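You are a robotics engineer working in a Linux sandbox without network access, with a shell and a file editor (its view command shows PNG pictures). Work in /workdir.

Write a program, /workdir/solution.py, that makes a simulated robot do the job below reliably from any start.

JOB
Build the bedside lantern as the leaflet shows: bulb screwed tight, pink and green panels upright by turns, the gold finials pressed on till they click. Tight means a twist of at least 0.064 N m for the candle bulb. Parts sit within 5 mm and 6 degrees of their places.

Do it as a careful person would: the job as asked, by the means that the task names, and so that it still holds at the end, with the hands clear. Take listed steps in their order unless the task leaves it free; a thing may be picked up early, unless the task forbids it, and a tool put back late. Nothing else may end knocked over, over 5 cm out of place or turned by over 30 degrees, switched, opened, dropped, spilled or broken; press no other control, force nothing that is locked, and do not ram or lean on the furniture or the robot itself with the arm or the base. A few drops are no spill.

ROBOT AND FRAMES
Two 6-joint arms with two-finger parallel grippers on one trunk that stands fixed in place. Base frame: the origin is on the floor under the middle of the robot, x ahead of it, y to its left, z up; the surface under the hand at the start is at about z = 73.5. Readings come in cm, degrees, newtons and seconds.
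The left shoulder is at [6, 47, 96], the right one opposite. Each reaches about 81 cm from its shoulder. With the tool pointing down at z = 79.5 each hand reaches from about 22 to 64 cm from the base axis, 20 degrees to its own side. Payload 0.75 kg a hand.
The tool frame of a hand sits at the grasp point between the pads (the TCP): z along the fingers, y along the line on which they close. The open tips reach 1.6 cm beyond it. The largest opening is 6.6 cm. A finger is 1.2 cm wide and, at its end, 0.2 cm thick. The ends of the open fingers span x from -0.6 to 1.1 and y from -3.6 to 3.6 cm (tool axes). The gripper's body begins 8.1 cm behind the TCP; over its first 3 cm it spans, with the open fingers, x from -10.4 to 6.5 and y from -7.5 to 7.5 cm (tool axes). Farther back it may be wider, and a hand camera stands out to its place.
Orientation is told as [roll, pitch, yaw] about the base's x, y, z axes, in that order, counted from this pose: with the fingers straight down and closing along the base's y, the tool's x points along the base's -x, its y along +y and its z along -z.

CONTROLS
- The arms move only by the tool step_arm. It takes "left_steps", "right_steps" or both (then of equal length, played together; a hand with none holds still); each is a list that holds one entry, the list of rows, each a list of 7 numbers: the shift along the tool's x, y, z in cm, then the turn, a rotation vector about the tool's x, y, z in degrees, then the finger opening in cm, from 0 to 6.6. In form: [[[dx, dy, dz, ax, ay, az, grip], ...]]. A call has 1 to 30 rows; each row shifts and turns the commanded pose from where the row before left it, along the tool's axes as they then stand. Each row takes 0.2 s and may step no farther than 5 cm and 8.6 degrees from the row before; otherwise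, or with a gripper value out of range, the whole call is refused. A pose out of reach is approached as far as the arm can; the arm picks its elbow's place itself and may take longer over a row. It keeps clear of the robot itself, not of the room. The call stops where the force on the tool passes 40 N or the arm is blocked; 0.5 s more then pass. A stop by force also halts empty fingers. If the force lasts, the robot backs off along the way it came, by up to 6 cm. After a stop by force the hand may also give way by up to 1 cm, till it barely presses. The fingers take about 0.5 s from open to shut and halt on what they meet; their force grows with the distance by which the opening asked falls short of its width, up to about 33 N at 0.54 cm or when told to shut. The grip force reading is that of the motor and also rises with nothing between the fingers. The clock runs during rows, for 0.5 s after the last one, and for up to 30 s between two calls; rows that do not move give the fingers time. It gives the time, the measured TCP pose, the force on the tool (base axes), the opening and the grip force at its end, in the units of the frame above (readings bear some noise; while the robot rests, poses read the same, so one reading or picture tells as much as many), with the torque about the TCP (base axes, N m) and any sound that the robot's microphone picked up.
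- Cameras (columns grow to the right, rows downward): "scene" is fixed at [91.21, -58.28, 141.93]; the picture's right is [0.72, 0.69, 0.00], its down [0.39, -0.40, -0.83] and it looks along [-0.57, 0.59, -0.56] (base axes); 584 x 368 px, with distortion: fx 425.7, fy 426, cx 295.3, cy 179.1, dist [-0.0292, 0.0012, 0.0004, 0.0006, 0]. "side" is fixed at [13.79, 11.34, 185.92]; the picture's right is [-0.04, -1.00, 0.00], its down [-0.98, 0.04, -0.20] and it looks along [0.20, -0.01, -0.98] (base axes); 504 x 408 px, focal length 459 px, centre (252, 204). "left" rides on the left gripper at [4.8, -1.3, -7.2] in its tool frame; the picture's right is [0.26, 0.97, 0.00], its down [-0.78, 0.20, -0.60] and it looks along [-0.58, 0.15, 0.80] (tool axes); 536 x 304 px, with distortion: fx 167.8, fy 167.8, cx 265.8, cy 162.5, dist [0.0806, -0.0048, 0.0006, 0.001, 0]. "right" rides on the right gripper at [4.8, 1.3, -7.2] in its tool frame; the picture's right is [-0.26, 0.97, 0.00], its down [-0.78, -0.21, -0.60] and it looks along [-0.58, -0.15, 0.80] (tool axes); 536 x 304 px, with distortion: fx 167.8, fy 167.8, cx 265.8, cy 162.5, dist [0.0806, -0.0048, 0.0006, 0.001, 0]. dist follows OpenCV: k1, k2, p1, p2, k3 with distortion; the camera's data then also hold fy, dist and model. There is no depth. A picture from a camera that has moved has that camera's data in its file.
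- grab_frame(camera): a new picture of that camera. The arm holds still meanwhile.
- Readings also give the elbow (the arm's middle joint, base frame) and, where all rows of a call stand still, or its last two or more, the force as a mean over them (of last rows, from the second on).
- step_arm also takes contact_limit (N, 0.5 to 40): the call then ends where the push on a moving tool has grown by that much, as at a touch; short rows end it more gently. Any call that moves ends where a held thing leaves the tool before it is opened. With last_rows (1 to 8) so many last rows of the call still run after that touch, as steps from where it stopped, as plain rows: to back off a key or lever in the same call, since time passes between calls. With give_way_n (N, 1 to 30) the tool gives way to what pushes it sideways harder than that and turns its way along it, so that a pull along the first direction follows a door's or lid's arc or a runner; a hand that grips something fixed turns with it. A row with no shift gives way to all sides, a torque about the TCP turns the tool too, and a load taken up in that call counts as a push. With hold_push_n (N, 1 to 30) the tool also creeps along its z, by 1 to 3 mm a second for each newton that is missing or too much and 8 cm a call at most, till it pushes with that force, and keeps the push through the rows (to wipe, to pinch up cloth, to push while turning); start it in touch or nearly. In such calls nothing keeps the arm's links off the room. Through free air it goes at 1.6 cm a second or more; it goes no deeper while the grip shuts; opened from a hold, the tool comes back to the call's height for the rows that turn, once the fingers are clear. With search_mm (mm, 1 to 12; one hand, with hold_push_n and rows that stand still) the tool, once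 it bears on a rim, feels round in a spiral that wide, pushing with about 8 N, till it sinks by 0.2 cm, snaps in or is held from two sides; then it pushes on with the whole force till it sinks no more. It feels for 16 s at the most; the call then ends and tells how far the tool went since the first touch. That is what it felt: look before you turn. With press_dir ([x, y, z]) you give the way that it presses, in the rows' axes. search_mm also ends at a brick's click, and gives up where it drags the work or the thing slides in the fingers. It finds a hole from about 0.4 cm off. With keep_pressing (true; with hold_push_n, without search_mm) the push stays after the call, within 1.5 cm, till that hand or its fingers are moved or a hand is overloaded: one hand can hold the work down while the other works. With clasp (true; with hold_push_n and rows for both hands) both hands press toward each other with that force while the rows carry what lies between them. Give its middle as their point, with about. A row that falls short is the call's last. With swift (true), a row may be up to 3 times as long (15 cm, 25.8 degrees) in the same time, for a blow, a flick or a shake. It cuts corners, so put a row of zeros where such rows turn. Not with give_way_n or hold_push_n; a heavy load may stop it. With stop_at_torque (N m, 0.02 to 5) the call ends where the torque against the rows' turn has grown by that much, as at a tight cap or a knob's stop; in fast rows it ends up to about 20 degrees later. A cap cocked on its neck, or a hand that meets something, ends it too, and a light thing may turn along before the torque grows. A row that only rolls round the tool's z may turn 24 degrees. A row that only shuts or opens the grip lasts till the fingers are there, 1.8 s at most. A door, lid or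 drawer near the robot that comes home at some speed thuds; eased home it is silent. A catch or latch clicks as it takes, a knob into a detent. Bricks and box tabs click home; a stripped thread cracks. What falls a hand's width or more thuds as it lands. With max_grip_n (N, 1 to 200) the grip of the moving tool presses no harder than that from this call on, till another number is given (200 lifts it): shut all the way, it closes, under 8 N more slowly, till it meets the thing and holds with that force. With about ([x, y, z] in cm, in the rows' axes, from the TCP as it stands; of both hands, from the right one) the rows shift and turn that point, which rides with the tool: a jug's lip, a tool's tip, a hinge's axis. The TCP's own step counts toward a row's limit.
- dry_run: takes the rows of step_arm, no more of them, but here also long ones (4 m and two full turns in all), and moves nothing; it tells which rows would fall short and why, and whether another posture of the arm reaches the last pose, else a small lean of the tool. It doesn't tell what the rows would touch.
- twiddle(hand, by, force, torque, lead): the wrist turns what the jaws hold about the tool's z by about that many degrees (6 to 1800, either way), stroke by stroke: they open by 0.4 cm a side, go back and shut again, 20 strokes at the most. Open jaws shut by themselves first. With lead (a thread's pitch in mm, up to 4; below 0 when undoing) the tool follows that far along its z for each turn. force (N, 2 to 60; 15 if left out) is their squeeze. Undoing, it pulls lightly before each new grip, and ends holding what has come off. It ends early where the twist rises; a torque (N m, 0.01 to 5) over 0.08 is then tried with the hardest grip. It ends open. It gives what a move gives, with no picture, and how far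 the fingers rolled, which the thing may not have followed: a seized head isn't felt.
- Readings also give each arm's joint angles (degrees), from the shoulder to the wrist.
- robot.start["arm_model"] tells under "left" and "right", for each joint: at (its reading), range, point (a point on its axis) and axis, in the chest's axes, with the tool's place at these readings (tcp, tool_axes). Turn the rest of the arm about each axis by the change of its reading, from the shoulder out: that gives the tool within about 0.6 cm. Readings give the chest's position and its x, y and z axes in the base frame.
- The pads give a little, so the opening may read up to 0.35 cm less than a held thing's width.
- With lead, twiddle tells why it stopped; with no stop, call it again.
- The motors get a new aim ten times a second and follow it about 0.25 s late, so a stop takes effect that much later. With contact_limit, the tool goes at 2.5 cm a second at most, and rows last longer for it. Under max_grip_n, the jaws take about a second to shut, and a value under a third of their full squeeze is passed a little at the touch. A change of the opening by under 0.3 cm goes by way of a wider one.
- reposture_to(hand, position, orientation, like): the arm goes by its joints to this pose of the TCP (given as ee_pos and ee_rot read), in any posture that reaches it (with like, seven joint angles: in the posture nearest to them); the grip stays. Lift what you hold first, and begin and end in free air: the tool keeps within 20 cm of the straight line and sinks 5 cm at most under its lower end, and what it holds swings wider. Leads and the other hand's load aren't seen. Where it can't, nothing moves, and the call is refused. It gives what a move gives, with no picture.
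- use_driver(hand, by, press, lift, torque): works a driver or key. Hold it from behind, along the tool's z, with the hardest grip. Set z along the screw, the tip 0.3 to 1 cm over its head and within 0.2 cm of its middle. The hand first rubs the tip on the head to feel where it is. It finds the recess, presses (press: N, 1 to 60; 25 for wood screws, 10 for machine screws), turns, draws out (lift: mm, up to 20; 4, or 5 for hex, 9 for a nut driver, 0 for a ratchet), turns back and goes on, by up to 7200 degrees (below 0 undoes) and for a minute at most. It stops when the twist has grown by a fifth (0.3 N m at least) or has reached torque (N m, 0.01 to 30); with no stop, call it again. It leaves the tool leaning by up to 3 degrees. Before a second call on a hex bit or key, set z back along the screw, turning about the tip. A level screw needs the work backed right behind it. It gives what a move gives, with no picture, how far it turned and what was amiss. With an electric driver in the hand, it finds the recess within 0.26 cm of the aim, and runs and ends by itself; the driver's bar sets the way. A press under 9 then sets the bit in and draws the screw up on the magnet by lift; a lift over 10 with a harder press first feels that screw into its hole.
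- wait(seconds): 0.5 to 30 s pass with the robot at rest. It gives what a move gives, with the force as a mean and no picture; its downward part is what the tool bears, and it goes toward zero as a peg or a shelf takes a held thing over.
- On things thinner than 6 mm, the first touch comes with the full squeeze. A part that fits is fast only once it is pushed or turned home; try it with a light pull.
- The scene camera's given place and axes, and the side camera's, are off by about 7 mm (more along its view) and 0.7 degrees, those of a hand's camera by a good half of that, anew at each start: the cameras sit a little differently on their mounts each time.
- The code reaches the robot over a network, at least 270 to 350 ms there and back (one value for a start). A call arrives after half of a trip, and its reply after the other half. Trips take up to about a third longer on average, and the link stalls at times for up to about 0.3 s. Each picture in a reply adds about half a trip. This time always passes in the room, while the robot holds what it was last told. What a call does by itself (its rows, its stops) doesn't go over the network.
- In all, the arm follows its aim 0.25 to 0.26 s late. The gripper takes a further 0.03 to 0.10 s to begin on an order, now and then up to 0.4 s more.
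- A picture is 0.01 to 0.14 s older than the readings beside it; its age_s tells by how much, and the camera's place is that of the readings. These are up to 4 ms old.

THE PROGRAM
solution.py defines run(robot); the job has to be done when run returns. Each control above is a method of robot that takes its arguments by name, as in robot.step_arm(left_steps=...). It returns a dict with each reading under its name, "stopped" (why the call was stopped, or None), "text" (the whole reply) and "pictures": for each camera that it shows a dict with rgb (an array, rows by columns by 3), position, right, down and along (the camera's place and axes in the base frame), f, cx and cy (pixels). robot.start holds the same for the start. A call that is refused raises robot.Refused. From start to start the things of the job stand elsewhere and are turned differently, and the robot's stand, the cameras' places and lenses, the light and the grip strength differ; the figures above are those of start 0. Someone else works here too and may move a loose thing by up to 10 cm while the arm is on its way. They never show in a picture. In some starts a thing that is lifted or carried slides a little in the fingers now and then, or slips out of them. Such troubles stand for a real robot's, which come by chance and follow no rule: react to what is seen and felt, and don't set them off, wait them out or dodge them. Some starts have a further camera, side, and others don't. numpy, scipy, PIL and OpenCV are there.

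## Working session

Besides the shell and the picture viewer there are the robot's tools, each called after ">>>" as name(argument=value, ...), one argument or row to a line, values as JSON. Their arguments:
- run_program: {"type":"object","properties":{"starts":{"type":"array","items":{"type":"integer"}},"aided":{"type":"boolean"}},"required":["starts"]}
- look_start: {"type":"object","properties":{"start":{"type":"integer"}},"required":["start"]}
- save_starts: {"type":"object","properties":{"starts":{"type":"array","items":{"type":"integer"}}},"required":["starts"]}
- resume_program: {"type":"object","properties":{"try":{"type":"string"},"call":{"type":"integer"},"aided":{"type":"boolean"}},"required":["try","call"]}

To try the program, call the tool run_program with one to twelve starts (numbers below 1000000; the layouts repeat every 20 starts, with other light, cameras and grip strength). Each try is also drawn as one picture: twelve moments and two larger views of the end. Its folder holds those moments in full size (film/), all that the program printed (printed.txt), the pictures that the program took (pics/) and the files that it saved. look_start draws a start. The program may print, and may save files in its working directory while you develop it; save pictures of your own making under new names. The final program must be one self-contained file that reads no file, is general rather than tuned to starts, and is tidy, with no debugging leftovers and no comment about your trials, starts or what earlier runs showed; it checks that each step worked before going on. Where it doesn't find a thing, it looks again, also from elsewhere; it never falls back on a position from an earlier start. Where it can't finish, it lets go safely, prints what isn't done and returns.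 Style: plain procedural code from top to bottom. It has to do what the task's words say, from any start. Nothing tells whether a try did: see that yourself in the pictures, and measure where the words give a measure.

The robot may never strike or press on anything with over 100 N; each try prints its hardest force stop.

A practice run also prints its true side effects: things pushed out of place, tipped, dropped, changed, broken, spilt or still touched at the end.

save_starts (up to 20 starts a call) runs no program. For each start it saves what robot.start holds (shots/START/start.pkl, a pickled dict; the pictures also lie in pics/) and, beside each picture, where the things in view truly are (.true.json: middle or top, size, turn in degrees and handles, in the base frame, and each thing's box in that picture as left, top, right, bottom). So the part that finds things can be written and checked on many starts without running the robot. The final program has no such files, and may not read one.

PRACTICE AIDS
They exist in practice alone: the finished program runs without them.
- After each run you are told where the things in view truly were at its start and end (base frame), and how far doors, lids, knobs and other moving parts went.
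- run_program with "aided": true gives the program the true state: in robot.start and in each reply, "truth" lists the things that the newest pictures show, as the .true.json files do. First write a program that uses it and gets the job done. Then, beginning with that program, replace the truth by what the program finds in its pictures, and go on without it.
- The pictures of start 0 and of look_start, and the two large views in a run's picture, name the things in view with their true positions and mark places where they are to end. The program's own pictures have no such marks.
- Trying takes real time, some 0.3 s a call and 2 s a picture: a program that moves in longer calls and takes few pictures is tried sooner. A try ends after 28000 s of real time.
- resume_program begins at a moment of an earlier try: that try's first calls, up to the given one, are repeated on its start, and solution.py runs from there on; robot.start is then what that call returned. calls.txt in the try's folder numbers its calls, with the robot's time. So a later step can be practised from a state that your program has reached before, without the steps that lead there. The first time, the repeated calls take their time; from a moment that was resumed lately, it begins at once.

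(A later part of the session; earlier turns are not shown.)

```bash
cd /workdir && cat src/p1.py src/p2.py
```

```text
"""Builds the bedside lantern: bulb, posts, pink panels, green panels, crown, finials.

Lengths are in cm and poses are 4 x 4 matrices in the robot's base frame.  One Kalman filter
holds the poses of all things and the errors of the arms and cameras; every picture corrects it
by matching the outlines of solid models to the colour edges that it shows.
"""
import itertools
import re

import cv2
import numpy as np
from scipy.spatial import ConvexHull, KDTree
from scipy.spatial.transform import Rotation

# ---------------------------------------------------------------- poses

X, Y, Z = np.eye(3)
DEG = np.pi / 180


def shift(x=0.0, y=0.0, z=0.0):
    pose = np.eye(4)
    pose[:3, 3] = x, y, z
    return pose


def turn(vector):
    """Pose that turns by a rotation vector given in radians."""
    pose = np.eye(4)
    pose[:3, :3] = cv2.Rodrigues(np.asarray(vector, float))[0]
    return pose


def spin(degrees):
    return turn(Z * degrees * DEG)


def pitch(degrees):
    return turn(Y * degrees * DEG)


def inverse(pose):
    return np.linalg.inv(pose)


def apply(pose, points):
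    return np.asarray(points, float) @ pose[:3, :3].T + pose[:3, 3]


def rotation_of(pose):
    return Rotation.from_matrix(pose[:3, :3]).as_rotvec()


def heading(vector):
    return np.arctan2(vector[1], vector[0]) / DEG


def length(vectors):
    return np.linalg.norm(vectors, axis=-1)


def unit(vectors):
    return vectors / (length(vectors)[..., None] + 1e-12)


# ---------------------------------------------------------------- arms

SIDES = ("left", "right")
OTHER = {"left": "right", "right": "left"}
SIGN = {"left": -1, "right": 1}
SHOULDER = {"left": np.array([6.0, 47, 96]), "right": np.array([6.0, -47, 96])}
LINKS = np.array([[0, 0, 0], [5.955, 0, 30], [0, 0, 30], [0, 0, 0], [0, 0, 0], [0, 0, 20]])
LINK_MASS = np.array([0, 0.8, 0.7, 0, 0, 0.9])
DOWN = np.diag([-1.0, 1, -1, 1])


def chain(side, angles):
    """Tool pose at these joint angles, each joint's twist, and the weight that turns each joint."""
    pose, axes, points = shift(*SHOULDER[side]), [], []
    for angle, axis, link in zip(angles, [Z * SIGN[side], Y, Y, Z * SIGN[side], Y, Z * SIGN[side]], LINKS):
        axes.append(pose[:3, :3] @ axis)
        points.append(pose[:3, 3])
        pose = pose @ turn(axis * angle) @ shift(*link)
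    axes, points = np.array(axes), np.array(points)
    middles = (points + np.vstack([points[1:], pose[:3, 3]])) / 2
    levers = np.array([LINK_MASS[k:] @ (middles[k:] - points[k]) for k in range(6)])
    load = (np.cross(levers, -Z) * axes).sum(1) / 100
    return pose, np.hstack([np.cross(points, axes), axes]).T, load


def joints_for(side, pose):
    """Joint angles that put the tool at this pose, elbow up."""
    upper, fore, bend = length(LINKS[1]), LINKS[2, 2], np.arctan2(LINKS[1, 0], LINKS[1, 2])
    wrist = apply(pose, -LINKS[5]) - SHOULDER[side]
    reach = length(wrist)
    rise = np.arccos(np.clip((upper ** 2 + reach ** 2 - fore ** 2) / (2 * upper * reach), -1, 1))
    elbow = np.arccos(np.clip((reach ** 2 - upper ** 2 - fore ** 2) / (2 * upper * fore), -1, 1)) + bend
    waist, lift = heading(wrist) * DEG, np.arccos(wrist[2] / reach) - rise - bend
    rest = (turn(Z * waist) @ turn(Y * (lift + elbow))).T @ pose
    roll, twist = np.arctan2(rest[1, 2], rest[0, 2]), np.arctan2(rest[2, 1], -rest[2, 0])
    sign = SIGN[side]
    return np.array([sign * waist, lift, elbow, sign * roll, np.arccos(np.clip(rest[2, 2], -1, 1)), sign * twist])


def read_pose(reply, side):
    pose = shift(*reply[side + "_ee_pos"])
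    pose[:3, :3] = Rotation.from_euler("xyz", reply[side + "_ee_rot"], degrees=True).as_matrix()
    return pose @ DOWN


# ---------------------------------------------------------------- shapes

COLOURS = {"red": (115, 25, 22), "teal": (85, 100, 93), "wood": (175, 135, 80), "cream": (195, 170, 110),
           "gold": (115, 85, 20), "white": (140, 135, 127), "pink": (150, 110, 108), "green": (120, 125, 75),
           "steel": (80, 88, 82), "maroon": (45, 13, 12), "black": (12, 12, 11), "other": (110, 105, 95)}
COLOUR_INDEX = {name: k for k, name in enumerate(COLOURS)}
CHROMA = np.array([[1, -1, 0], [0, 1, -1], [0.12, 0.12, 0.12]], np.float32)


def chroma_of(rgb):
    """Warmth, yellowness and lightness of colours, and how golden they are whatever the light."""
    warm, yellow, light = np.moveaxis(rgb @ CHROMA.T, -1, 0)
    golden = (yellow - 0.5 * warm) / (light / CHROMA[2, 0] + 30)
    return np.stack([warm, yellow, light, 600 * np.clip(golden, 0.02, 0.19)], -1).astype(np.float32)


PALETTE = chroma_of(np.array(list(COLOURS.values())))

PANELS = ("pink", "green")
MAT_TOP, TABLE_TOP = 74.4, 73.5
MAT_HALF = np.array([15.1, 42.6])
RING = 8.0
CORNERS = [spin(60 * k) @ shift(RING) for k in range(6)]
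SLOTS = [spin(60 * k + 30) @ shift(RING * np.cos(30 * DEG)) @ spin(90) for k in range(6)]


def solid(colour, points, traced=True):
    """A convex piece: its faces, and samples of its edges with the normals of the two faces at each."""
    hull = ConvexHull(points)
    samples = []
    for face, (corners, neighbours) in enumerate(zip(hull.simplices, hull.neighbors)):
        for k, other in enumerate(neighbours):
            normals = hull.equations[[face, other], :3]
            if face < other and normals[0] @ normals[1] < 0.99999:
                start, end = points[np.delete(corners, k)]
                count = int(length(end - start) / 0.6) + 1
                step = (end - start) / count
                along = start + (np.arange(count)[:, None] + 0.5) * step
                samples.append(np.hstack([along, np.tile([*step, *normals.ravel()], (count, 1))]))
    return {"colour": COLOUR_INDEX[colour], "faces": np.unique(hull.equations.round(6), axis=0),
            "edges": np.vstack(samples) if traced else np.zeros((0, 12)), "points": points,
            "cloud": np.vstack([points, np.vstack(samples)[:, :3]])}


def lathe(colour, profile, at=np.eye(4), sides=20, traced=True):
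    angles = np.arange(sides) * 2 * np.pi / sides
    points = [[radius * np.cos(a), radius * np.sin(a), z] for radius, z in profile for a in angles]
    return solid(colour, apply(at, points), traced)


def block(colour, half_x, half_y, low, high, at=np.eye(4), traced=True):
    corners = list(itertools.product((-half_x, half_x), (-half_y, half_y), (low, high)))
    return solid(colour, apply(at, corners), traced)


def finger(sign):
    """A finger, with its pad in the plane y = 0."""
    tip = np.array([[0.682, 0.06, 1.835], [-0.262, 0.002, 1.667], [1.441, 1.781, -2], [-1.591, 0.373, -2],
                    [1.441, 0.373, -2], [-0.8, 1.781, -2]])
    root = np.array([[x, y, z] for x in (-1.8, 1.7) for y, z in ((0.5, -2), (1.8, -2), (2.7, -3), (3.4, -6), (0.5, -6))])
    return [solid("black", tip * [1, sign, 1]), solid("black", root * [1, sign, 1], False)]


def panel(colour):
    return [block("red", 2.93, 0.21, 0, 13.5),
            *[block(colour, 2.5, 0.005, 1.2, 12.9, shift(0, y)) for y in (-0.21, 0.21)]]


def shape(solids):
    points = np.vstack([piece["points"] for piece in solids])
    cloud = np.vstack([piece["cloud"] for piece in solids])
    cloud = cloud[np.unique((cloud / 0.5).round(), axis=0, return_index=True)[1]]
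    return {"solids": solids, "edges": np.vstack([piece["edges"] for piece in solids]),
            "piece": np.concatenate([np.full(len(piece["edges"]), k) for k, piece in enumerate(solids)]),
            "points": points, "cloud": cloud, "low": points.min(0), "high": points.max(0)}


SHAPES = {kind: shape(solids) for kind, solids in {
    "mat": [block("teal", *MAT_HALF, -0.01, 0), block("cream", *(MAT_HALF + 1), -0.9, -0.01, traced=False),
            block("wood", *(MAT_HALF + [5, 20]), -2, -0.9, traced=False)],
    "base": [lathe("red", [(10.33, 0), (10.33, 1.86), (10.17, 2)], sides=6),
             lathe("white", [(1.34, 2), (1.34, 5.4)]), lathe("white", [(1.61, 2), (1.61, 3.3)]),
             *[lathe("red", [(0.92, 2), (0.92, 3.97)], corner) for corner in CORNERS],
             *[block("red", 3.1, 0.8, 2, 3.4, slot) for slot in SLOTS]],
    "crown": [*[piece for colour, low, high in (("maroon", 0, -0.01), ("red", 1, 0)) for piece in (
                  *[lathe(colour, [(1.1, 1.05 * low), (1.1, 1.06 + high)], corner) for corner in CORNERS],
                  *[block(colour, 3.3, 0.59, 0.96 * low, 0.97 + high, slot) for slot in SLOTS],
                  *[block(colour, 7.2, 0.29, 0.17 + 0.64 * low, 0.82 + high, spin(60 * k)) for k in range(3)])],
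              lathe("maroon", [(1.21, 0), (1.21, 1.05)]), lathe("maroon", [(0.87, 1), (0.87, 2.9)]),
              lathe("red", [(0.87, 2.9), (1.2, 3.17), (0.61, 3.85)])],
    "post": [lathe("red", [(0.42, 0), (0.42, 2)]), lathe("red", [(0.7, 1.96), (0.7, 13.76)]),
             lathe("red", [(0.32, 13.5), (0.32, 15.63), (0.08, 16.06)]),
             lathe("gold", [(0.73, 2.7), (0.73, 3.05)]), lathe("gold", [(0.73, 12.65), (0.73, 13.03)])],
    "cup": [lathe("wood", [(1.06, 0), (1.06, 1.6)])],
    "pink": panel("pink"),
    "green": panel("green"),
    "stand": [block("wood", 2.47, 0.86, 0, 1.32)],
    "finial": [lathe("gold", [(0.84, 0), (0.84, 1.15)]),
               lathe("gold", [(0.78, 1.15), (0.92, 1.42), (0.74, 1.85), (0.44, 2.13), (0.1, 2.38)])],
    "bulb": [lathe("steel", [(0.62, 0), (0.62, 2.2)]),
             lathe("white", [(0.97, 2.2), (1.77, 4.2), (1.77, 5.8), (0.81, 8.2), (0.1, 8.85)])],
    "ring": [lathe("wood", [(1.45, 0), (1.45, 1.4)])],
    "hand": [block("black", 2.6, 7.5, -12, -8.1), block("black", 3.2, 3.2, -24, -12),
             block("black", 2.2, 2.8, -11, -7, shift(4.4)), block("black", 4.2, 2.6, -16, -9, shift(-6.3))],
    "forearm": [block("black", 3, 3, -30, 2)],
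    "finger-": finger(-1),
    "finger+": finger(1),
}.items()}
```

```bash
cd /workdir && cat src/p3.py src/p4.py
```

```text
# ---------------------------------------------------------------- what is known

STATE_SIZE = 6 * 56
PLAY = np.array([0.06, 0.06, 0.06, 0.1, 0.1, 0.1])     # degrees of error that come and go in each joint
FADE = 10                                              # degrees of travel over which they change
known = {}      # the filter: "mean" and "cov" of the corrections to all poses
things = {}     # name -> kind, parent, pose in the parent, and place in the filter
arms = {}       # side -> joint readings, commanded pose, opening and what the hand holds


class Trouble(Exception):
    """A step didn't work."""


def declare(name, spread, kind=None, parent=None, pose=np.eye(4), pivot=None):
    """Enters a thing into the filter, or enters it anew.

    The spread tells how unsure its pose is, along and about the parent's axes: 3 x cm, 3 x degrees."""
    taken = {thing["slot"].start for other, thing in things.items() if other != name}
    first = min(set(range(0, STATE_SIZE, 6)) - taken)
    slot, pivot = slice(first, first + 6), pose[:3, 3] if pivot is None else pivot
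    things[name] = {"kind": kind, "parent": parent, "pivot": pivot, "pose": shift(*-pivot) @ pose, "slot": slot}
    known["mean"][slot] = known["cov"][slot] = known["cov"][:, slot] = 0
    loosen(name, spread)


def loosen(name, spread):
    slot = things[name]["slot"]
    known["cov"][slot, slot] += np.diag(spread) ** 2


def joint_errors(side, load):
    offset, flex, play = (known["mean"][things[f"{side} {what}"]["slot"]] for what in ("offset", "flex", "play"))
    return (offset + flex * load + play) * DEG


def locate(name):
    """True pose of a thing or hand, and how its twist follows from the filter's state."""
    if name is None:
        return np.eye(4), np.zeros((6, STATE_SIZE))
    if name in SIDES:
        angles = arms[name]["angles"]
        load = chain(name, angles)[2]
        pose, twists, _ = chain(name, angles + joint_errors(name, load))
        jacobian = np.zeros((6, STATE_SIZE))
        for what, gain in (("offset", 1), ("flex", load), ("play", 1)):
            jacobian[:, things[f"{name} {what}"]["slot"]] = twists * gain * DEG
        return pose, jacobian
    if name not in things:
        raise Trouble(f"the {name} isn't to be seen")
    thing = things[name]
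    pose, jacobian = locate(thing["parent"])
    change = known["mean"][thing["slot"]]
    pose = pose @ shift(*thing["pivot"] + change[:3])
    axes = pose[:3, :3]
    jacobian[:, thing["slot"]] = np.block([[axes, np.cross(pose[:3, 3], axes.T).T * DEG], [0 * axes, axes * DEG]])
    return pose @ turn(change[3:] * DEG) @ thing["pose"], jacobian


def pose_of(name):
    return locate(name)[0]


def present(name):
    """Whether it is known where a thing is."""
    return name is None or name in SIDES or (name in things and present(things[name]["parent"]))


def bodies():
    return [name for name, thing in things.items() if thing["kind"] and present(name)]


def family(name):
    """A thing and all that rests on it."""
    return [name] + [member for other in things if things[other]["parent"] == name for member in family(other)]


def loose(name):
    return things[name]["parent"] in (None, "mat")


def carrier(name):
    """The hand that a thing rides on, if any."""
    parent = things[name]["parent"]
    return parent if parent in SIDES or parent is None else carrier(parent)


# ---------------------------------------------------------------- pictures

def camera_pose(picture):
    pose = shift(*picture["position"])
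    pose[:3, :3] = np.transpose([picture["right"], picture["down"], picture["along"]])
    return pose


def project(picture, eye, points):
    """Pixels of these points, and which of them lie in the picture."""
    local = apply(inverse(eye), points)
    depth = np.maximum(local[..., 2], 1e-3)
    x, y = np.clip(local[..., 0] / depth, -2.2, 2.2), np.clip(local[..., 1] / depth, -2.2, 2.2)
    k1, k2, p1, p2, _ = picture["dist"] if picture.get("dist") is not None else np.zeros(5)
    r2 = x * x + y * y
    gain = 1 + k1 * r2 + k2 * r2 * r2
    u = picture["f"] * (x * gain + 2 * p1 * x * y + p2 * (r2 + 2 * x * x)) + picture["cx"]
    v = picture.get("fy", picture["f"]) * (y * gain + p1 * (r2 + 2 * y * y) + 2 * p2 * x * y) + picture["cy"]
    height, width = picture["rgb"].shape[:2]
    inside = (local[..., 2] > 1) & (u > 2) & (u < width - 3) & (v > 2) & (v < height - 3)
    return np.stack([u, v], -1).astype(np.float32), inside


def sample(image, pixels):
    return cv2.remap(image, pixels[..., 0], pixels[..., 1], cv2.INTER_CUBIC, borderMode=cv2.BORDER_REPLICATE)


def ramp(value, low, high):
    return np.clip((value - low) / (high - low), 0, 1)


def likeness(chroma, colour):
    """How surely each pixel has this colour."""
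    warm, yellow, light = np.moveaxis(chroma, -1, 0)[:3]
    total = light / CHROMA[2, 0] + 30
    warm, yellow = warm / total, yellow / total
    if colour == "teal":
        return ramp(warm, -0.005, -0.025) * ramp(yellow, 0.1, 0.07)
    if colour == "red":
        return ramp(warm - 1.2 * yellow, 0.015, 0.05)
    if colour == "pink":
        return ramp(warm - 1.2 * yellow, 0.015, 0.05) * ramp(warm, 0.26, 0.18)
    if colour == "green":
        return ramp(yellow, 0.06, 0.09) * ramp(warm, 0.035, 0.015)
    if colour == "white":
        return ramp(abs(warm), 0.04, 0.02) * ramp(yellow, 0.07, 0.045) * ramp(total, 300, 420)
    if colour == "wood":
        return ramp(yellow, 0.08, 0.11) * ramp(warm, 0.05, 0.08) * ramp(warm, 0.25, 0.2)
    return ramp(yellow - 0.5 * warm, 0.08, 0.16) * ramp(warm, -0.02, 0.02)


def cast(origin, targets, poses):
    """For rays from origin through targets: where each first meets a body (1 at the target), and its colour."""
    nearest = np.full(len(targets), np.inf)
    colour = np.full(len(targets), COLOUR_INDEX["other"])
    for name, pose in poses.items():
        model = SHAPES[things[name]["kind"]]
        start = apply(inverse(pose), origin)
        rays = (targets - origin) @ pose[:3, :3] + 1e-12
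        ends = (model["low"] - start) / rays, (model["high"] - start) / rays
        close = np.flatnonzero(np.minimum(*ends).max(1) <= np.maximum(*ends).min(1))
        for piece in model["solids"] if len(close) else ():
            slope = rays[close] @ piece["faces"][:, :3].T + 1e-12
            reach = -(piece["faces"] @ [*start, 1]) / slope
            enter, leave = np.where(slope < 0, reach, -np.inf).max(1), np.where(slope > 0, reach, np.inf).min(1)
            hit = (enter < leave) & (enter > 0) & (enter < nearest[close])
            nearest[close[hit]], colour[close[hit]] = enter[hit], piece["colour"]
    return nearest, colour


def outlines(picture, eye, names):
    """Samples of the outlines that the named bodies should show, with the colour step across each."""
    poses = {name: pose_of(name) for name in bodies()}
    origin, columns = eye[:3, 3], []
    for k, name in enumerate(names):
        model, pose = SHAPES[things[name]["kind"]], poses[name]
        point, step, first, second = np.split(model["edges"], 4, axis=1)
        ray = point - apply(inverse(pose), origin)
        rim = (ray * first).sum(1) * (ray * second).sum(1) < 0
        rim[rim] = project(picture, eye, apply(pose, point[rim]))[1]
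        across = np.cross(step[rim], unit(ray[rim]))
        normal = unit(across * np.sign((across * (first + second)[rim]).sum(1))[:, None])
        colour = np.array([piece["colour"] for piece in model["solids"]])[model["piece"][rim]]
        columns.append((np.full(rim.sum(), k), point[rim], normal, length(across), colour,
                        apply(pose, point[rim]), normal @ pose[:3, :3].T))
    owner, point, normal, span, colour, world, outward = (np.concatenate(column) for column in zip(*columns))
    pixel = 0.01 / (length(project(picture, eye, world + 0.01 * outward)[0] - project(picture, eye, world)[0]) + 1e-6)
    probes = world + np.array([-0.8, 0.8, -2.4, 2.4])[:, None, None] * outward * pixel[:, None]
    depth, seen = (result.reshape(4, -1) for result in cast(origin, probes.reshape(-1, 3), poses))
    behind = (depth - 1) * length(world - origin)
    step = PALETTE[seen[0]] - PALETTE[seen[1]]
    step[:, 3] *= np.array([things[name]["kind"] == "finial" for name in names])[owner]
    paper = np.array([COLOUR_INDEX.get(things[name]["kind"], -1) for name in names])[owner]
    own = ((seen[0] == colour) & (behind[0] > -1.5)) | ((seen[0] == paper) & (behind[0] > -5))
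    keep = own & (behind[1] > -0.6) & (length(step) > 22)
    weight = np.minimum(span / pixel, 4) / 4 * np.where((seen[0] == seen[2]) & (seen[1] == seen[3]), 1, 0.25)
    edges = {"owner": owner, "point": point, "normal": normal, "pixel": pixel, "weight": weight,
             "step": step / (length(step)[:, None] ** 2 + 1e-6), "inner": seen[0], "outer": seen[1]}
    return {key: value[keep] for key, value in edges.items()}


def place_edges(edges, names, camera):
    """The samples as they now lie, and how a change of the state would shift each across its outline."""
    eye, eye_jacobian = locate(camera)
    poses, jacobians = (np.array(column) for column in zip(*map(locate, names)))
    poses = poses[edges["owner"]]
    world = np.einsum("nij,nj->ni", poses[:, :3, :3], edges["point"]) + poses[:, :3, 3]
    outward = np.einsum("nij,nj->ni", poses[:, :3, :3], edges["normal"])
    levers = np.hstack([outward, np.cross(world, outward)]) / edges["pixel"][:, None]
    rows = np.zeros((len(world), STATE_SIZE))
    for k, jacobian in enumerate(jacobians):
        rows[edges["owner"] == k] = levers[edges["owner"] == k] @ (jacobian - eye_jacobian)
    return eye, world, outward * edges["pixel"][:, None], rows


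def seek_edges(picture, eye, world, outward, edges, radius):
    """How many pixels outward of each sample its colour step lies, and whether there is one."""
    offsets = np.linspace(-1, 1, 33) * radius[:, None]
    half = np.maximum(0.8, radius / 12)[:, None]
    inner, outer = (sample(picture["chroma"], project(picture, eye, world[:, None] + at[..., None] * outward[:, None])[0])
                    for at in (offsets - half, offsets + half))
    response = np.einsum("nsc,nc->ns", inner - outer, edges["step"])
    peaks = np.zeros_like(response)
    peaks[:, 1:-1] = response[:, 1:-1] * (response[:, 1:-1] >= np.maximum(response[:, :-2], response[:, 2:]))
    peaks /= 0.25 + np.maximum(inner[..., 2], outer[..., 2]) / 48
    best = np.argmax(np.minimum(peaks, 0.3 + 0.2 * peaks) * np.exp(-0.7 * np.linspace(-1, 1, 33) ** 2), 1)
    offset, peak = offsets[np.arange(len(world)), best], peaks[np.arange(len(world)), best]
    inside = sample(picture["chroma"], project(picture, eye, (world + (offset[:, None] - 3) * outward)[None])[0])[0]
    return offset, (peak > 0.1) & ((edges["inner"] != COLOUR_INDEX["teal"]) | (likeness(inside, "teal") > 0.3))


def correct(picture, camera, names):
    """Corrects the filter by a picture, seeking the outlines widely at first and then ever more narrowly."""
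    prior, cov = known["mean"].copy(), known["cov"]
    drift = np.inf
    for scale in (2.5, 1.6, 1.0, 0.6, 0.35, 0.2, 0, 0, 0):
        if drift > 1.5:
            edges, drift = outlines(picture, pose_of(camera), names), 0
        if len(edges["owner"]) == 0:
            return {}
        eye, world, outward, rows = place_edges(edges, names, camera)
        used = np.flatnonzero(abs(rows).sum(0) * np.diag(cov) > 0)
        rows, gain = rows[:, used], cov[:, used]
        radius = np.clip(scale * np.sqrt(abs((rows @ gain[used]) * rows).sum(1)), 2.5, 36)
        offset, found = seek_edges(picture, eye, world, outward, edges, radius)
        target, miss = offset + rows @ (known["mean"] - prior)[used], offset
        for softness in (0.6, 0.35, 0.25):
            weight = found * edges["weight"] / ((softness * radius) ** 2 + miss ** 2) / 2
            information = rows.T @ (rows * weight[:, None])
            mix = gain @ np.linalg.inv(np.eye(len(used)) + information @ gain[used])
            change = mix @ (rows.T @ (weight * target))
            miss = target - rows @ change[used]
        known["mean"] = prior + change
        moved = np.percentile(abs(miss - offset), 99)
        drift += moved
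        if radius.max() == 2.5 and moved < 0.25:
            break
    cov = cov - mix @ information @ gain.T
    known["cov"] = (cov + cov.T) / 2
    good = edges["weight"] * found * (abs(miss) < 1.2)
    due, met = (np.bincount(edges["owner"], amount, len(names)) for amount in (edges["weight"], good))
    return {name: (due[k], met[k] / due[k]) for k, name in enumerate(names) if due[k] > 0}


def prepare(picture, camera):
    smooth = cv2.GaussianBlur(picture["rgb"].astype(np.float32), (0, 0), 0.5)
    return {**picture, "camera": camera, "chroma": chroma_of(smooth)}


def take_readings(reply):
    for side in SIDES:
        arm = arms[side]
        arm["read"] = read_pose(reply, side)
        arm["opening"] = reply[side + "_opening"]
        arm["force"] = np.array(reply[side + "_contact_force"])
        set_angles(side, joints_for(side, arm["read"]))
        for sign, mark in ((-1, "-"), (1, "+")):
            things[f"{side} finger{mark}"]["pivot"] = Y * sign * arm["opening"] / 2


def set_angles(side, angles):
    """Takes new joint readings; the play that was measured in the joints fades as they move."""
    arm, slot = arms[side], things[side + " play"]["slot"]
    kept = np.exp(-abs(angles - arm.get("angles", angles)).max() / (FADE * DEG))
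    arm["angles"] = angles
    known["mean"][slot] *= kept
    known["cov"][slot] *= kept
    known["cov"][:, slot] *= kept
    loosen(side + " play", PLAY * np.sqrt(1 - kept ** 2))


def set_up(start):
    things.clear()
    known.update(mean=np.zeros(STATE_SIZE), cov=np.zeros((STATE_SIZE, STATE_SIZE)), snapped=False, busy="right",
                 done=set(), faint=[], berth=0.0)
    for side in SIDES:
        mount = inverse(read_pose(start, side)) @ camera_pose(start["pictures"][side])
        arms[side] = {"mount": mount, "held": None, "grip": 6.6, "way": np.ones(6), "aim": None, "watching": False}
        declare(side + " offset", [0.6, 0.6, 0.8, 2, 2, 3])
        declare(side + " flex", [0, 0.2, 0.2, 0.5, 0.5, 0])
        declare(side + " play", PLAY)
        declare(side + " camera", [0.35, 0.35, 0.6, 0.4, 0.4, 0.4], parent=side, pose=mount)
        for mark in "-+":
            declare(f"{side} finger{mark}", [0, 0.02, 0, 0, 0, 0], "finger" + mark, side)
    take_readings(start)


# ---------------------------------------------------------------- finding things

CELL = 0.4
GRID = np.stack(np.meshgrid(np.arange(6, 84, CELL), np.arange(-80, 80, CELL), indexing="ij"), -1)


def ring_of(radius, z, count=8, phase=0):
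    angles = phase * DEG + np.arange(count) * 2 * np.pi / count
    return np.stack([radius * np.cos(angles), radius * np.sin(angles), np.full(count, z)], 1)


def frame_of(margin):
    half_x, half_y = MAT_HALF + margin
    return np.array([[sign * half_x, y, 0] for sign in (-1, 1) for y in np.linspace(-40, 40, 14)]
                    + [[x, sign * half_y, 0] for sign in (-1, 1) for x in np.linspace(-13, 13, 9)])


def paper_probes(colour):
    face = np.array([[x, 0, z] for x in (-1.8, 0, 1.8) for z in (3, 6, 9, 12)])
    rim = np.array([[x, 0, z] for x in (-2.7, 2.7) for z in (3, 6, 9, 12)] + [[x, 0, 13.2] for x in (-2, 0, 2)])
    return [(colour, 1, face), ("red", 0.5, rim), ("red", -0.5, rim * [1.45, 1, 1])]


# For each kind: a colour, whether it is due (+) or not (-), and the points where that holds.
PROBES = {
    "mat": [("teal", 0.5, frame_of(-0.6)), ("teal", 0.5, frame_of(-2)),
            ("teal", -0.5, frame_of(0.6)), ("teal", -0.5, frame_of(2))],
    "base": [("red", 0.5, ring_of(9.6, 2, 6)), ("red", 0.5, ring_of(4.5, 2, 6)), ("red", -0.5, ring_of(10, 2, 6, 30)),
             ("white", 0.5, ring_of(1, 5))],
    "crown": [("red", 0.5, ring_of(8.5, 1, 6)), ("red", 0.5, ring_of(6.9, 1, 6, 30)),
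              ("red", -0.5, ring_of(4.4, 1, 6, 30)), ("red", -0.5, ring_of(8.6, 1, 6, 30))],
    "pink": paper_probes("pink"),
    "green": paper_probes("green"),
    "post": [("red", 1, np.array([[0, 0, z] for z in (4, 6, 8, 10, 12)])),
             ("red", -0.7, np.vstack([ring_of(1.6, z) for z in (4, 8, 12)]))],
    "bulb": [("white", 1, np.vstack([ring_of(0.7, z, 4) for z in (4.5, 6, 7.5)])),
             ("white", -1, np.vstack([ring_of(3.2, z) for z in (4.5, 6)]))],
    "ring": [("wood", 1, ring_of(1.1, 1.5)), ("wood", -0.6, ring_of(0.2, 1.5, 3)), ("wood", -0.4, ring_of(2.2, 1.5))],
    "finial": [("gold", 1, np.vstack([ring_of(0.4, z, 4) for z in (0.5, 1.5)])), ("gold", -1, ring_of(1.9, 1))],
}


def turned(first, last, step, pose=np.eye(4)):
    return [spin(angle) @ pose for angle in np.arange(first, last, step)]


def lying(middle, radius, slope=0):
    return turned(0, 360, 15, shift(z=radius) @ pitch(90 + slope) @ shift(z=-middle))


# For each kind, the ways in which it may rest on the table.
UPRIGHT = [np.eye(4)]
RESTS = {"base": [turned(0, 60, 4)], "crown": [turned(0, 60, 4)], "ring": [UPRIGHT],
         "pink": [turned(0, 180, 10)], "green": [turned(0, 180, 10)], "bulb": [UPRIGHT, lying(4.2, 1.77, -15)],
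         "post": [UPRIGHT, lying(8, 0.73)], "finial": [UPRIGHT, lying(1.1, 0.85)]}


def ground(points):
    """Height of what lies under these points: the mat or the table."""
    if "mat" not in things:
        return np.full(points.shape[:-1], MAT_TOP)
    mat = pose_of("mat")
    return np.where((abs((points[..., :2] - mat[:2, 3]) @ mat[:2, :2]) < MAT_HALF + 1.45).all(-1), MAT_TOP, TABLE_TOP)


def recall(picture):
    """Sets the arm that took a picture as it then stood, and notes where its camera was."""
    side, picture["eye"] = picture["camera"], camera_pose(picture)
    if side in SIDES:
        set_angles(side, joints_for(side, picture["eye"] @ inverse(arms[side]["mount"])))
        picture["eye"] = pose_of(side + " camera")


def unexplained(picture):
    """Mask of the pixels that show neither a known body nor the black robot."""
    recall(picture)
    mask = (picture["chroma"][..., 2] > 8).astype(np.float32)
    for name in bodies():
        for piece in SHAPES[things[name]["kind"]]["solids"] if name != "mat" else ():
            pixels, inside = project(picture, picture["eye"], apply(pose_of(name), piece["points"]))
            if inside.any():
                cv2.fillConvexPoly(mask, cv2.convexHull(pixels.round().astype(np.int32)), 0)
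    return cv2.erode(mask, np.ones((3, 3)))


def score_map(kind, pictures, rests):
    """For each cell of the table: how well the colours agree with this kind there, and in which of these poses."""
    masks = [unexplained(picture) for picture in pictures]
    colours = {colour for colour, _, _ in PROBES[kind]}
    maps = [{colour: np.dstack([likeness(picture["chroma"], colour) * mask, mask]) for colour in colours}
            for picture, mask in zip(pictures, masks)]
    layers, scores = {}, []
    for rest in rests:
        score = np.zeros(GRID.shape[:2], np.float32)
        for colour, weight, points in PROBES[kind]:
            for x, y, z in apply(rest, points):
                level = round(2 * z) / 2
                if (colour, level) not in layers:
                    plane = np.dstack([GRID, ground(GRID) + level])
                    total = np.array([0.1, 0.6], np.float32)
                    for picture, images in zip(pictures, maps):
                        pixels, inside = project(picture, picture["eye"], plane)
                        total = total + np.clip(sample(images[colour], pixels), 0, 1) * inside[..., None]
                    layers[colour, level] = total[..., 0] / total[..., 1]
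                score += weight / len(points) * np.roll(layers[colour, level], (-round(x / CELL), -round(y / CELL)), (0, 1))
        scores.append(score)
    return np.max(scores, 0), np.argmax(scores, 0)


def proposals(kind, pictures, rests):
    """Poses of things of this kind that the pictures may show, the likeliest first."""
    score, choice = score_map(kind, pictures, rests)
    if "mat" in things:
        on_mat = (GRID - pose_of("mat")[:2, 3]) @ pose_of("mat")[:2, :2]
        score *= ramp(((abs(on_mat) - MAT_HALF) / [12, 24]).max(2), 1, 0) ** 0.5
    while score.max() > 0.2:
        cell = np.unravel_index(np.argmax(score), score.shape)
        yield shift(*GRID[cell], ground(GRID[cell])) @ rests[choice[cell]]
        score[length(GRID - GRID[cell]) < max(2.0, SHAPES[kind]["high"][0])] = 0


def learn_from(picture, names=None):
    side = picture["camera"]
    recall(picture)
    names = [name for name in names or bodies() if "finger" not in name or carrier(name) == side]
    return correct(picture, side + " camera", names)


def snapshot():
    return known["mean"].copy(), known["cov"].copy(), dict(things)


def go_back(saved):
    known["mean"], known["cov"] = saved[0].copy(), saved[1].copy()
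    things.clear()
    things.update(saved[2])


def agreement(names, pictures):
    """How much outline of these things the pictures should show, and the share of it that they do."""
    saved = snapshot()
    matches = [match for picture in pictures for match in learn_from(picture, names).values()]
    go_back(saved)
    due = sum(amount for amount, _ in matches)
    return due, sum(amount * share for amount, share in matches) / (due + 5)


def paper_of(name, pictures):
    """The colour that a panel's paper shows in these pictures."""
    points = apply(pose_of(name), [[x, 0, z] for x in np.linspace(-2, 2, 5) for z in np.linspace(2, 12, 11)])
    votes = dict.fromkeys(PANELS, 0)
    for picture in pictures:
        recall(picture)
        origin = picture["eye"][:3, 3]
        pixels, inside = project(picture, picture["eye"], points[None])
        hidden = cast(origin, points, {other: pose_of(other) for other in bodies() if other != name})[0] < 1
        facing = ramp(abs(unit(points - origin) @ pose_of(name)[:3, 1]), 0.06, 0.3)
        for colour in PANELS:
            votes[colour] += (likeness(sample(picture["chroma"], pixels), colour) * inside * ~hidden * facing).sum()
    note("paper", name, votes["pink"], votes["green"])
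    return max(votes, key=votes.get) if max(votes.values()) > 2 + 1.5 * min(votes.values()) else None


def fit(name, parent, pose, pictures):
    """Enters a thing near this pose and fits it to the pictures.  Gives the share of its outline that they show."""
    kind = name.split()[0]
    spread = [0.05, 0.05, 0.1, 1, 1, 1] if parent else [0.4, 0.4, 0.02, 0, 0, 15 if kind == "finial" else 6]
    declare(name, spread, kind, parent, pose, apply(pose, Z * SHAPES[kind]["high"][2] / 2 * (parent is None)))
    for picture in pictures:
        learn_from(picture, family(name))
    return agreement(family(name), pictures)[1] * (kind not in PANELS or paper_of(name, pictures) == kind)


def try_rests(name, pictures, margin):
    """Tries whether a loose finial fits the pictures better, by this margin, when it stands or lies in another way."""
    pose, (due, share) = pose_of(name), agreement([name], pictures)
    middle, standing = apply(pose, 1.1 * Z), pose[2, 2] > 0.9
    if standing and share > 0.95 * due / (due + 5):
        return
    before, best = snapshot(), (share + margin, snapshot())
    for rest in [spin(heading(pose[:3, 0]) * standing)] + RESTS["finial"][1][::3]:
        other = fit(name, None, shift(*middle[:2], ground(middle)) @ rest, pictures)
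        if other > best[0]:
            best = other, snapshot()
        go_back(before)
    go_back(best[1])
    note("rests", name, share, best[0], pose_of(name)[:3, 2])


def overlaps(name):
    """Whether a thing on the table takes the room of another."""
    def points_of(other):
        return apply(pose_of(other), SHAPES[things[other]["kind"]]["cloud"])
    others = [points_of(other) for other in bodies() if other.split()[0] in RESTS and other not in family(name)]
    return bool(others) and np.mean(KDTree(np.vstack(others)).query(points_of(name))[0] < 0.6) > 0.3


def find(names, pictures, seats):
    """Enters things of one kind under these names, where the pictures show some that aren't yet known."""
    kind, fits = names[0].split()[0], []
    groups = [((None, pose) for rests in [rests] for pose in proposals(kind, pictures, rests)) for rests in RESTS[kind]]
    for group in groups + [seats]:
        wanted = len(names) - sum(share > 0.7 and kind != "finial" for share, _, _ in fits)
        for parent, pose in itertools.islice(group, max(0, 2 * wanted + 4)):
            if wanted <= 0:
                break
            for each in turned(0, 360, 60 if len(family(names[0])) > 1 else 360):
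                saved = snapshot()
                fits.append((fit(names[0], parent, pose @ each, pictures), parent, pose @ each))
                note("find", names[0], fits[-1][0], pose_of(names[0])[:3, 3], pose[2, 2])
                go_back(saved)
                wanted -= fits[-1][0] > 0.7
    for share, parent, pose in sorted(fits, key=lambda entry: -entry[0]):
        saved, name = snapshot(), next((name for name in names if name not in things), None)
        if name and share > 0.4 and (fit(name, parent, pose, pictures) < 0.55 or (parent is None and overlaps(name))):
            go_back(saved)
```

```bash
cd /workdir && cat src/p5.py
```

```text
# ---------------------------------------------------------------- moving

REACH = 59.7                                               # from the shoulder to the wrist
LIMITS = np.array([[-170, -95, 20, -100, 12, -165], [170, 67, 170, 100, 120, 165]]) * DEG
SAG = np.array([0, 1.55, 1.2, 5.3, 3.3, 0])                # degrees that each joint yields to the arm's weight
FRICTION = np.array([0.12, 0.21, 0.46, 0.1, 0.16, 0.12])   # degrees by which each joint trails its aim
DRAG = np.array([0, 0.82, 0, 0, 0, 0])                     # and how that grows with the weight
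STIFFNESS = np.array([43, 265, 227, 10, 37, 10]) * 100.0   # N cm per radian
TRUNK_FRONT, TRUNK_TOP = 18.5, 90                          # the hands stay out of the room behind and below these


def listen(reply):
    """Notes whether a finial has snapped on, or has popped off again."""
    for sound in re.findall("snap|click|pop", " ".join(re.findall("heard:.*", reply.get("text", "")))):
        known["snapped"] = sound != "pop"
    return reply


def call(robot, control, **arguments):
    try:
        take_readings(reply := listen(getattr(robot, control)(**arguments)))
    except robot.Refused as refusal:
        raise Trouble(f"a move was refused: {refusal}") from refusal
    return reply


def wanted_readings(side, pose):
    angles = joints_for(side, pose)
    return angles - joint_errors(side, chain(side, angles)[2])


def stretch(side, pose):
    return length(apply(pose, -LINKS[5]) - SHOULDER[side])


def reachable(side, pose):
    angles, hand = joints_for(side, pose), apply(pose, SHAPES["hand"]["cloud"])
    return (stretch(side, pose) <= REACH + 0.01 and (angles > LIMITS[0]).all() and (angles < LIMITS[1]).all()
            and not ((hand[:, 0] < TRUNK_FRONT + known["berth"]) & (hand[:, 2] < TRUNK_TOP)).any())


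def leaned(side, pose, pivot):
    """This pose, leaned toward the shoulder about a pivot just as far as is needed to reach it."""
    axis = unit(np.cross(Z, SHOULDER[side] - pivot))
    for _ in range(20):
        excess = stretch(side, pose) - REACH
        if excess < 0.005:
            break
        pose = shift(*pivot) @ turn(axis * excess / length(apply(pose, -LINKS[5]) - pivot)) @ shift(*-pivot) @ pose
    return pose


def command_for(side, readings):
    """The pose to command so that the soft joints, moving on as they last did, come to these readings."""
    load = chain(side, readings)[2]
    angles = readings + (arms[side]["way"] * (FRICTION + DRAG * abs(load)) - SAG * load) * DEG
    angles[2] = max(angles[2], LIMITS[0, 2])
    return chain(side, angles)[0]


def resume_control(robot, side):
    """Sets the commanded pose anew, to where the arm now stands."""
    arm = arms[side]
    for _ in range(4):
        arm["command"], arm["aim"] = command_for(side, arm["angles"]), None
        position, angles = arm["command"][:3, 3], np.insert(joints_for(side, arm["command"]) / DEG, 2, 0)
        orientation = Rotation.from_matrix((arm["command"] @ DOWN)[:3, :3]).as_euler("xyz", degrees=True)
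        try:
            call(robot, "reposture_to", hand=side, position=position.tolist(), orientation=orientation.tolist(),
                 like=angles.tolist())
            return
        except Trouble:
            call(robot, "step_arm", **{side + "_steps": [rows_to(side, shift(z=2) @ arm["command"])]})


def rows_to(side, command):
    arm, rows = arms[side], []
    change = inverse(arm["command"]) @ command
    rotation = rotation_of(change)
    count = int(max(length(change[:3, 3]) / 4.9, length(rotation) / (8.4 * DEG))) + 1
    for k in range(count):
        step = apply(turn(-rotation * k / count), change[:3, 3] / count)
        rows.append([*step.tolist(), *(rotation / count / DEG).tolist(), float(arm["grip"])])
    arm["command"] = command
    return rows


def eased(side, waypoints, pace):
    """Joint readings, one set per row, along these waypoints: at most pace cm a row, slower at both ends."""
    waypoints = np.array(waypoints)
    poses = [chain(side, angles)[0] for angles in waypoints]
    costs = [max(length(b[:3, 3] - a[:3, 3]), length(rotation_of(inverse(a) @ b)) / DEG / 2.2,
                 abs(after - before).max() / DEG / 3.5, 1e-6) / pace
             for a, b, before, after in zip(poses, poses[1:], waypoints, waypoints[1:])]
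    marks = np.concatenate([[0], np.cumsum(costs)])
    count = int(marks[-1] + 2 * min(1, marks[-1]) ** 0.5) + 1
    speeds = np.minimum(np.minimum(np.arange(count) + 1, np.arange(count, 0, -1) - 0.4) / 3, 1)
    times = np.cumsum(speeds) / speeds.sum() * marks[-1]
    return np.transpose([np.interp(times, marks, column) for column in waypoints.T])


def rows_along(side, path, pace):
    """Rows that take the hand through a list of true poses."""
    arm, rows = arms[side], []
    here = arm["angles"] if arm["aim"] is None else arm["aim"]
    for readings in eased(side, [here] + [wanted_readings(side, pose) for pose in path], pace):
        arm["way"] = np.where(abs(readings - here) > 0.01 * DEG, np.sign(readings - here), arm["way"])
        rows += rows_to(side, command_for(side, readings))
        here = readings
    arm["aim"] = here
    return rows


def play(robot, side, rows, **options):
    known["busy"] = side
    for first in range(0, len(rows), 30):
        reply = call(robot, "step_arm", **{side + "_steps": [rows[first:first + 30]]}, **options)
        if reply["stopped"] or "out of reach" in reply["text"]:
            known["berth"] += 0.7 * ("robot's body" in reply["text"])
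            resume_control(robot, side)
            raise Trouble(f"the {side} arm was stopped: {reply['stopped'] or 'out of reach'}")


def follow(robot, side, path, pace=3.2, onward=False):
    """Takes the hand through a list of poses: from where it is, or onward from where it was last aimed."""
    if not onward:
        arms[side]["aim"] = None
    play(robot, side, rows_along(side, path, pace))


def push(robot, side, force, point):
    """Has the hand push down on a point that it touches, without pushing it sideways."""
    arm = arms[side]
    torques = chain(side, arm["angles"])[1].T @ [0, 0, -force, *np.cross(point, -force * Z)]
    arm["way"] = np.clip(torques / force / 3, -1, 1)
    angles = joints_for(side, command_for(side, arm["angles"]))
    play(robot, side, rows_to(side, chain(side, angles + torques / STIFFNESS)[0]))


def set_grip(robot, side, opening, **options):
    arms[side]["grip"] = opening
    play(robot, side, [[0, 0, 0, 0, 0, 0, float(opening)]], **options)


def look(robot, side, free=True):
    """Takes a picture and corrects the filter by it.  After a free move, also learns how the arm's aim drifts."""
    arm = arms[side]
    picture = prepare(listen(robot.grab_frame(camera=side))["pictures"][side], side)
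    loosen(side + " offset", [0.02] * 6)
    picture["match"] = learn_from(picture)
    if free and arm["aim"] is not None:
        gain = 0.2 / max(1, length((arm["read"] - chain(side, arm["aim"])[0])[:3, 3]) / 0.5)
        arm["command"] = chain(side, joints_for(side, arm["command"]) + gain * (arm["angles"] - arm["aim"]))[0]
    arm["aim"] = None
    return picture


# ---------------------------------------------------------------- keeping clear

SAFE_HEIGHT = MAT_TOP + 21.5
RIM = np.array([[x, y, 0] for x in np.linspace(-1, 1, 65) for y in np.linspace(-1, 1, 175)
                if max(abs(x), abs(y)) == 1]) * [*MAT_HALF + 1, 0]
LEAFLET = np.array([[18 + 0.6 * z, y, z] for y in np.arange(-40, 41, 2.0) for z in np.arange(0, 26, 2.0)])


def obstacles(*ignored):
    """Points on everything that stands in the room."""
    clouds = [apply(pose_of(name), SHAPES[things[name]["kind"]]["cloud"]) for name in bodies()
              if name != "mat" and name not in ignored and not carrier(name)]
    return np.vstack([*clouds, apply(pose_of("mat"), np.vstack([RIM, LEAFLET]))])


def outfit(opening, load=None):
    """The shapes that move with a hand, each with its pose in the tool frame; load is one more such pair."""
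    parts = [("hand", np.eye(4)), ("finger-", shift(0, -opening / 2)), ("finger+", shift(0, opening / 2))]
    return parts + [load] if load else parts


def load_of(side):
    name = arms[side]["held"]
    return name and (things[name]["kind"], inverse(pose_of(side)) @ pose_of(name))


def lowest(pose, parts):
    return min(apply(pose @ at, SHAPES[kind]["points"])[:, 2].min() for kind, at in parts)


def clearance(side, pose, parts, cloud):
    """How far the forearm and what moves with the hand keep from these points, up to 2 cm."""
    angles = joints_for(side, pose)
    forearm = shift(*apply(pose, -LINKS[5])) @ turn(Z * SIGN[side] * angles[0]) @ turn(Y * (angles[1] + angles[2]))
    least = 2.0
    for kind, at in [("forearm", forearm)] + [(kind, pose @ at) for kind, at in parts]:
        model, local = SHAPES[kind], apply(inverse(at), cloud)
        local = local[((local > model["low"] - least) & (local < model["high"] + least)).all(1)]
        for piece in model["solids"] if len(local) else ():
            least = min(least, (local @ piece["faces"][:, :3].T + piece["faces"][:, 3]).max(1).min())
    return least


def rising(side, pose, parts, depth):
    """Poses from this one up to the safe height; where the reach ends, they lean about a point below."""
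    path, pivot = [pose], (pose @ parts[-1][1])[:3, 3] - Z * depth
    while lowest(path[-1], parts) < SAFE_HEIGHT and len(path) < 30:
        rise = 1.5 * len(path)
        path.append(leaned(side, shift(z=rise) @ pose, pivot + Z * rise))
    return path


def way_up(side, pose, parts, cloud):
    """The roomiest path from this pose to the safe height, and what its narrows cost."""
    best = np.inf, rising(side, pose, parts, 0)
    for aside, depth in itertools.product((0, 2.5, -2.5) if parts[-1][0] in PANELS else (0,), (0, 300)):
        path = [pose @ shift(0, aside * k / 2) for k in range(2) if aside]
        path += rising(side, pose @ shift(0, aside), parts, depth)
        cost = 0.1 * abs(aside)
        for step in path:
            room = clearance(side, step, parts, cloud) if reachable(side, step) else -9
            cost += 0.3 * max(0, 1.3 - room) ** 2 + 20 * max(0, 0.15 - room)
            if cost >= best[0]:
                break
        else:
            best = cost, path
        if best[0] < 0.25:
            break
    return best


def joint_line(side, start, end):
    first, last = np.clip([joints_for(side, start), joints_for(side, end)], *LIMITS)
    return [chain(side, angles)[0] for angles in np.linspace(first, last, int(abs(last - first).max() / (4 * DEG)) + 2)]


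def crossing(side, start, goal, parts):
    """A path between two poses at the safe height that keeps above it."""
    floor = min(SAFE_HEIGHT, lowest(start, parts), lowest(goal, parts)) - 0.7
    for rise in (0, 2, 5, 10, 15):
        ends = [leaned(side, shift(z=rise) @ pose, pose[:3, 3] - 300 * Z) for pose in (start, goal)]
        line = joint_line(side, *ends)
        if min(lowest(pose, parts) for pose in line) > floor:
            break
    return line + [goal]


def rise(robot, side, pace=2.4):
    """Takes the hand, and what it holds, up to the safe height."""
    parts = outfit(arms[side]["opening"], load_of(side))
    path = way_up(side, pose_of(side), parts, obstacles())[1]
    if len(path) > 1:
        follow(robot, side, path[1:], pace)


def cross(robot, side, goal, opening=None):
    """Takes the hand to a pose at or above the safe height, and opens it on the way."""
    parts = outfit(arms[side]["opening"], load_of(side))
    if lowest(pose_of(side), parts) < SAFE_HEIGHT - 1:
        rise(robot, side)
    arms[side].update(grip=arms[side]["grip"] if opening is None else opening, watching=False)
    follow(robot, side, crossing(side, pose_of(side), goal, parts))


def hand_over(side, point, tilt=0, twist=0):
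    """Tool pose at a point, facing away from the shoulder (or twisted from that) and tilted outward."""
    return shift(*point) @ spin(heading(point - SHOULDER[side]) + twist) @ pitch(-tilt) @ DOWN


def park(robot, side):
    pose = hand_over(side, np.array([30.0, -44 * SIGN[side], 112]))
    if length(pose_of(side)[:3, 3] - pose[:3, 3]) > 4:
        cross(robot, side, pose)


def make_room(robot, side, spot):
    """Parks a hand, unless it is watching well away from this spot."""
    if not arms[side]["watching"] or length((pose_of(side)[:3, 3] - spot)[:2]) < 24:
        park(robot, side)


def watch(robot, side):
    """Brings a hand to where its camera sees the base from the side."""
    way = (pose_of("base")[:3, 3] - SHOULDER[side]) * [1, 1, 0]
    pose = hand_over(side, SHOULDER[side] + way - 29 * unit(way) + 7 * Z, 38)
    if length(way) > 50 and reachable(side, pose) and length(pose_of(side)[:3, 3] - pose[:3, 3]) > 4:
        cross(robot, side, pose, 6.6)
        arms[side]["watching"] = True


def view_of(side, point, distance, twist=0):
    """Tool pose from which the hand's camera sees a point well clear of the fingers."""
    point = np.maximum(point, [TRUNK_FRONT, -np.inf, 0])
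    pose = hand_over(side, point, -10, twist - 0.8 * heading(point - SHOULDER[side]))
    pose = leaned(side, pose @ shift(-4.8 + 0.2 * distance, 0, 7.2 - distance), point)
    return rising(side, pose, outfit(6.6, load_of(side)), 300)[-1]
```

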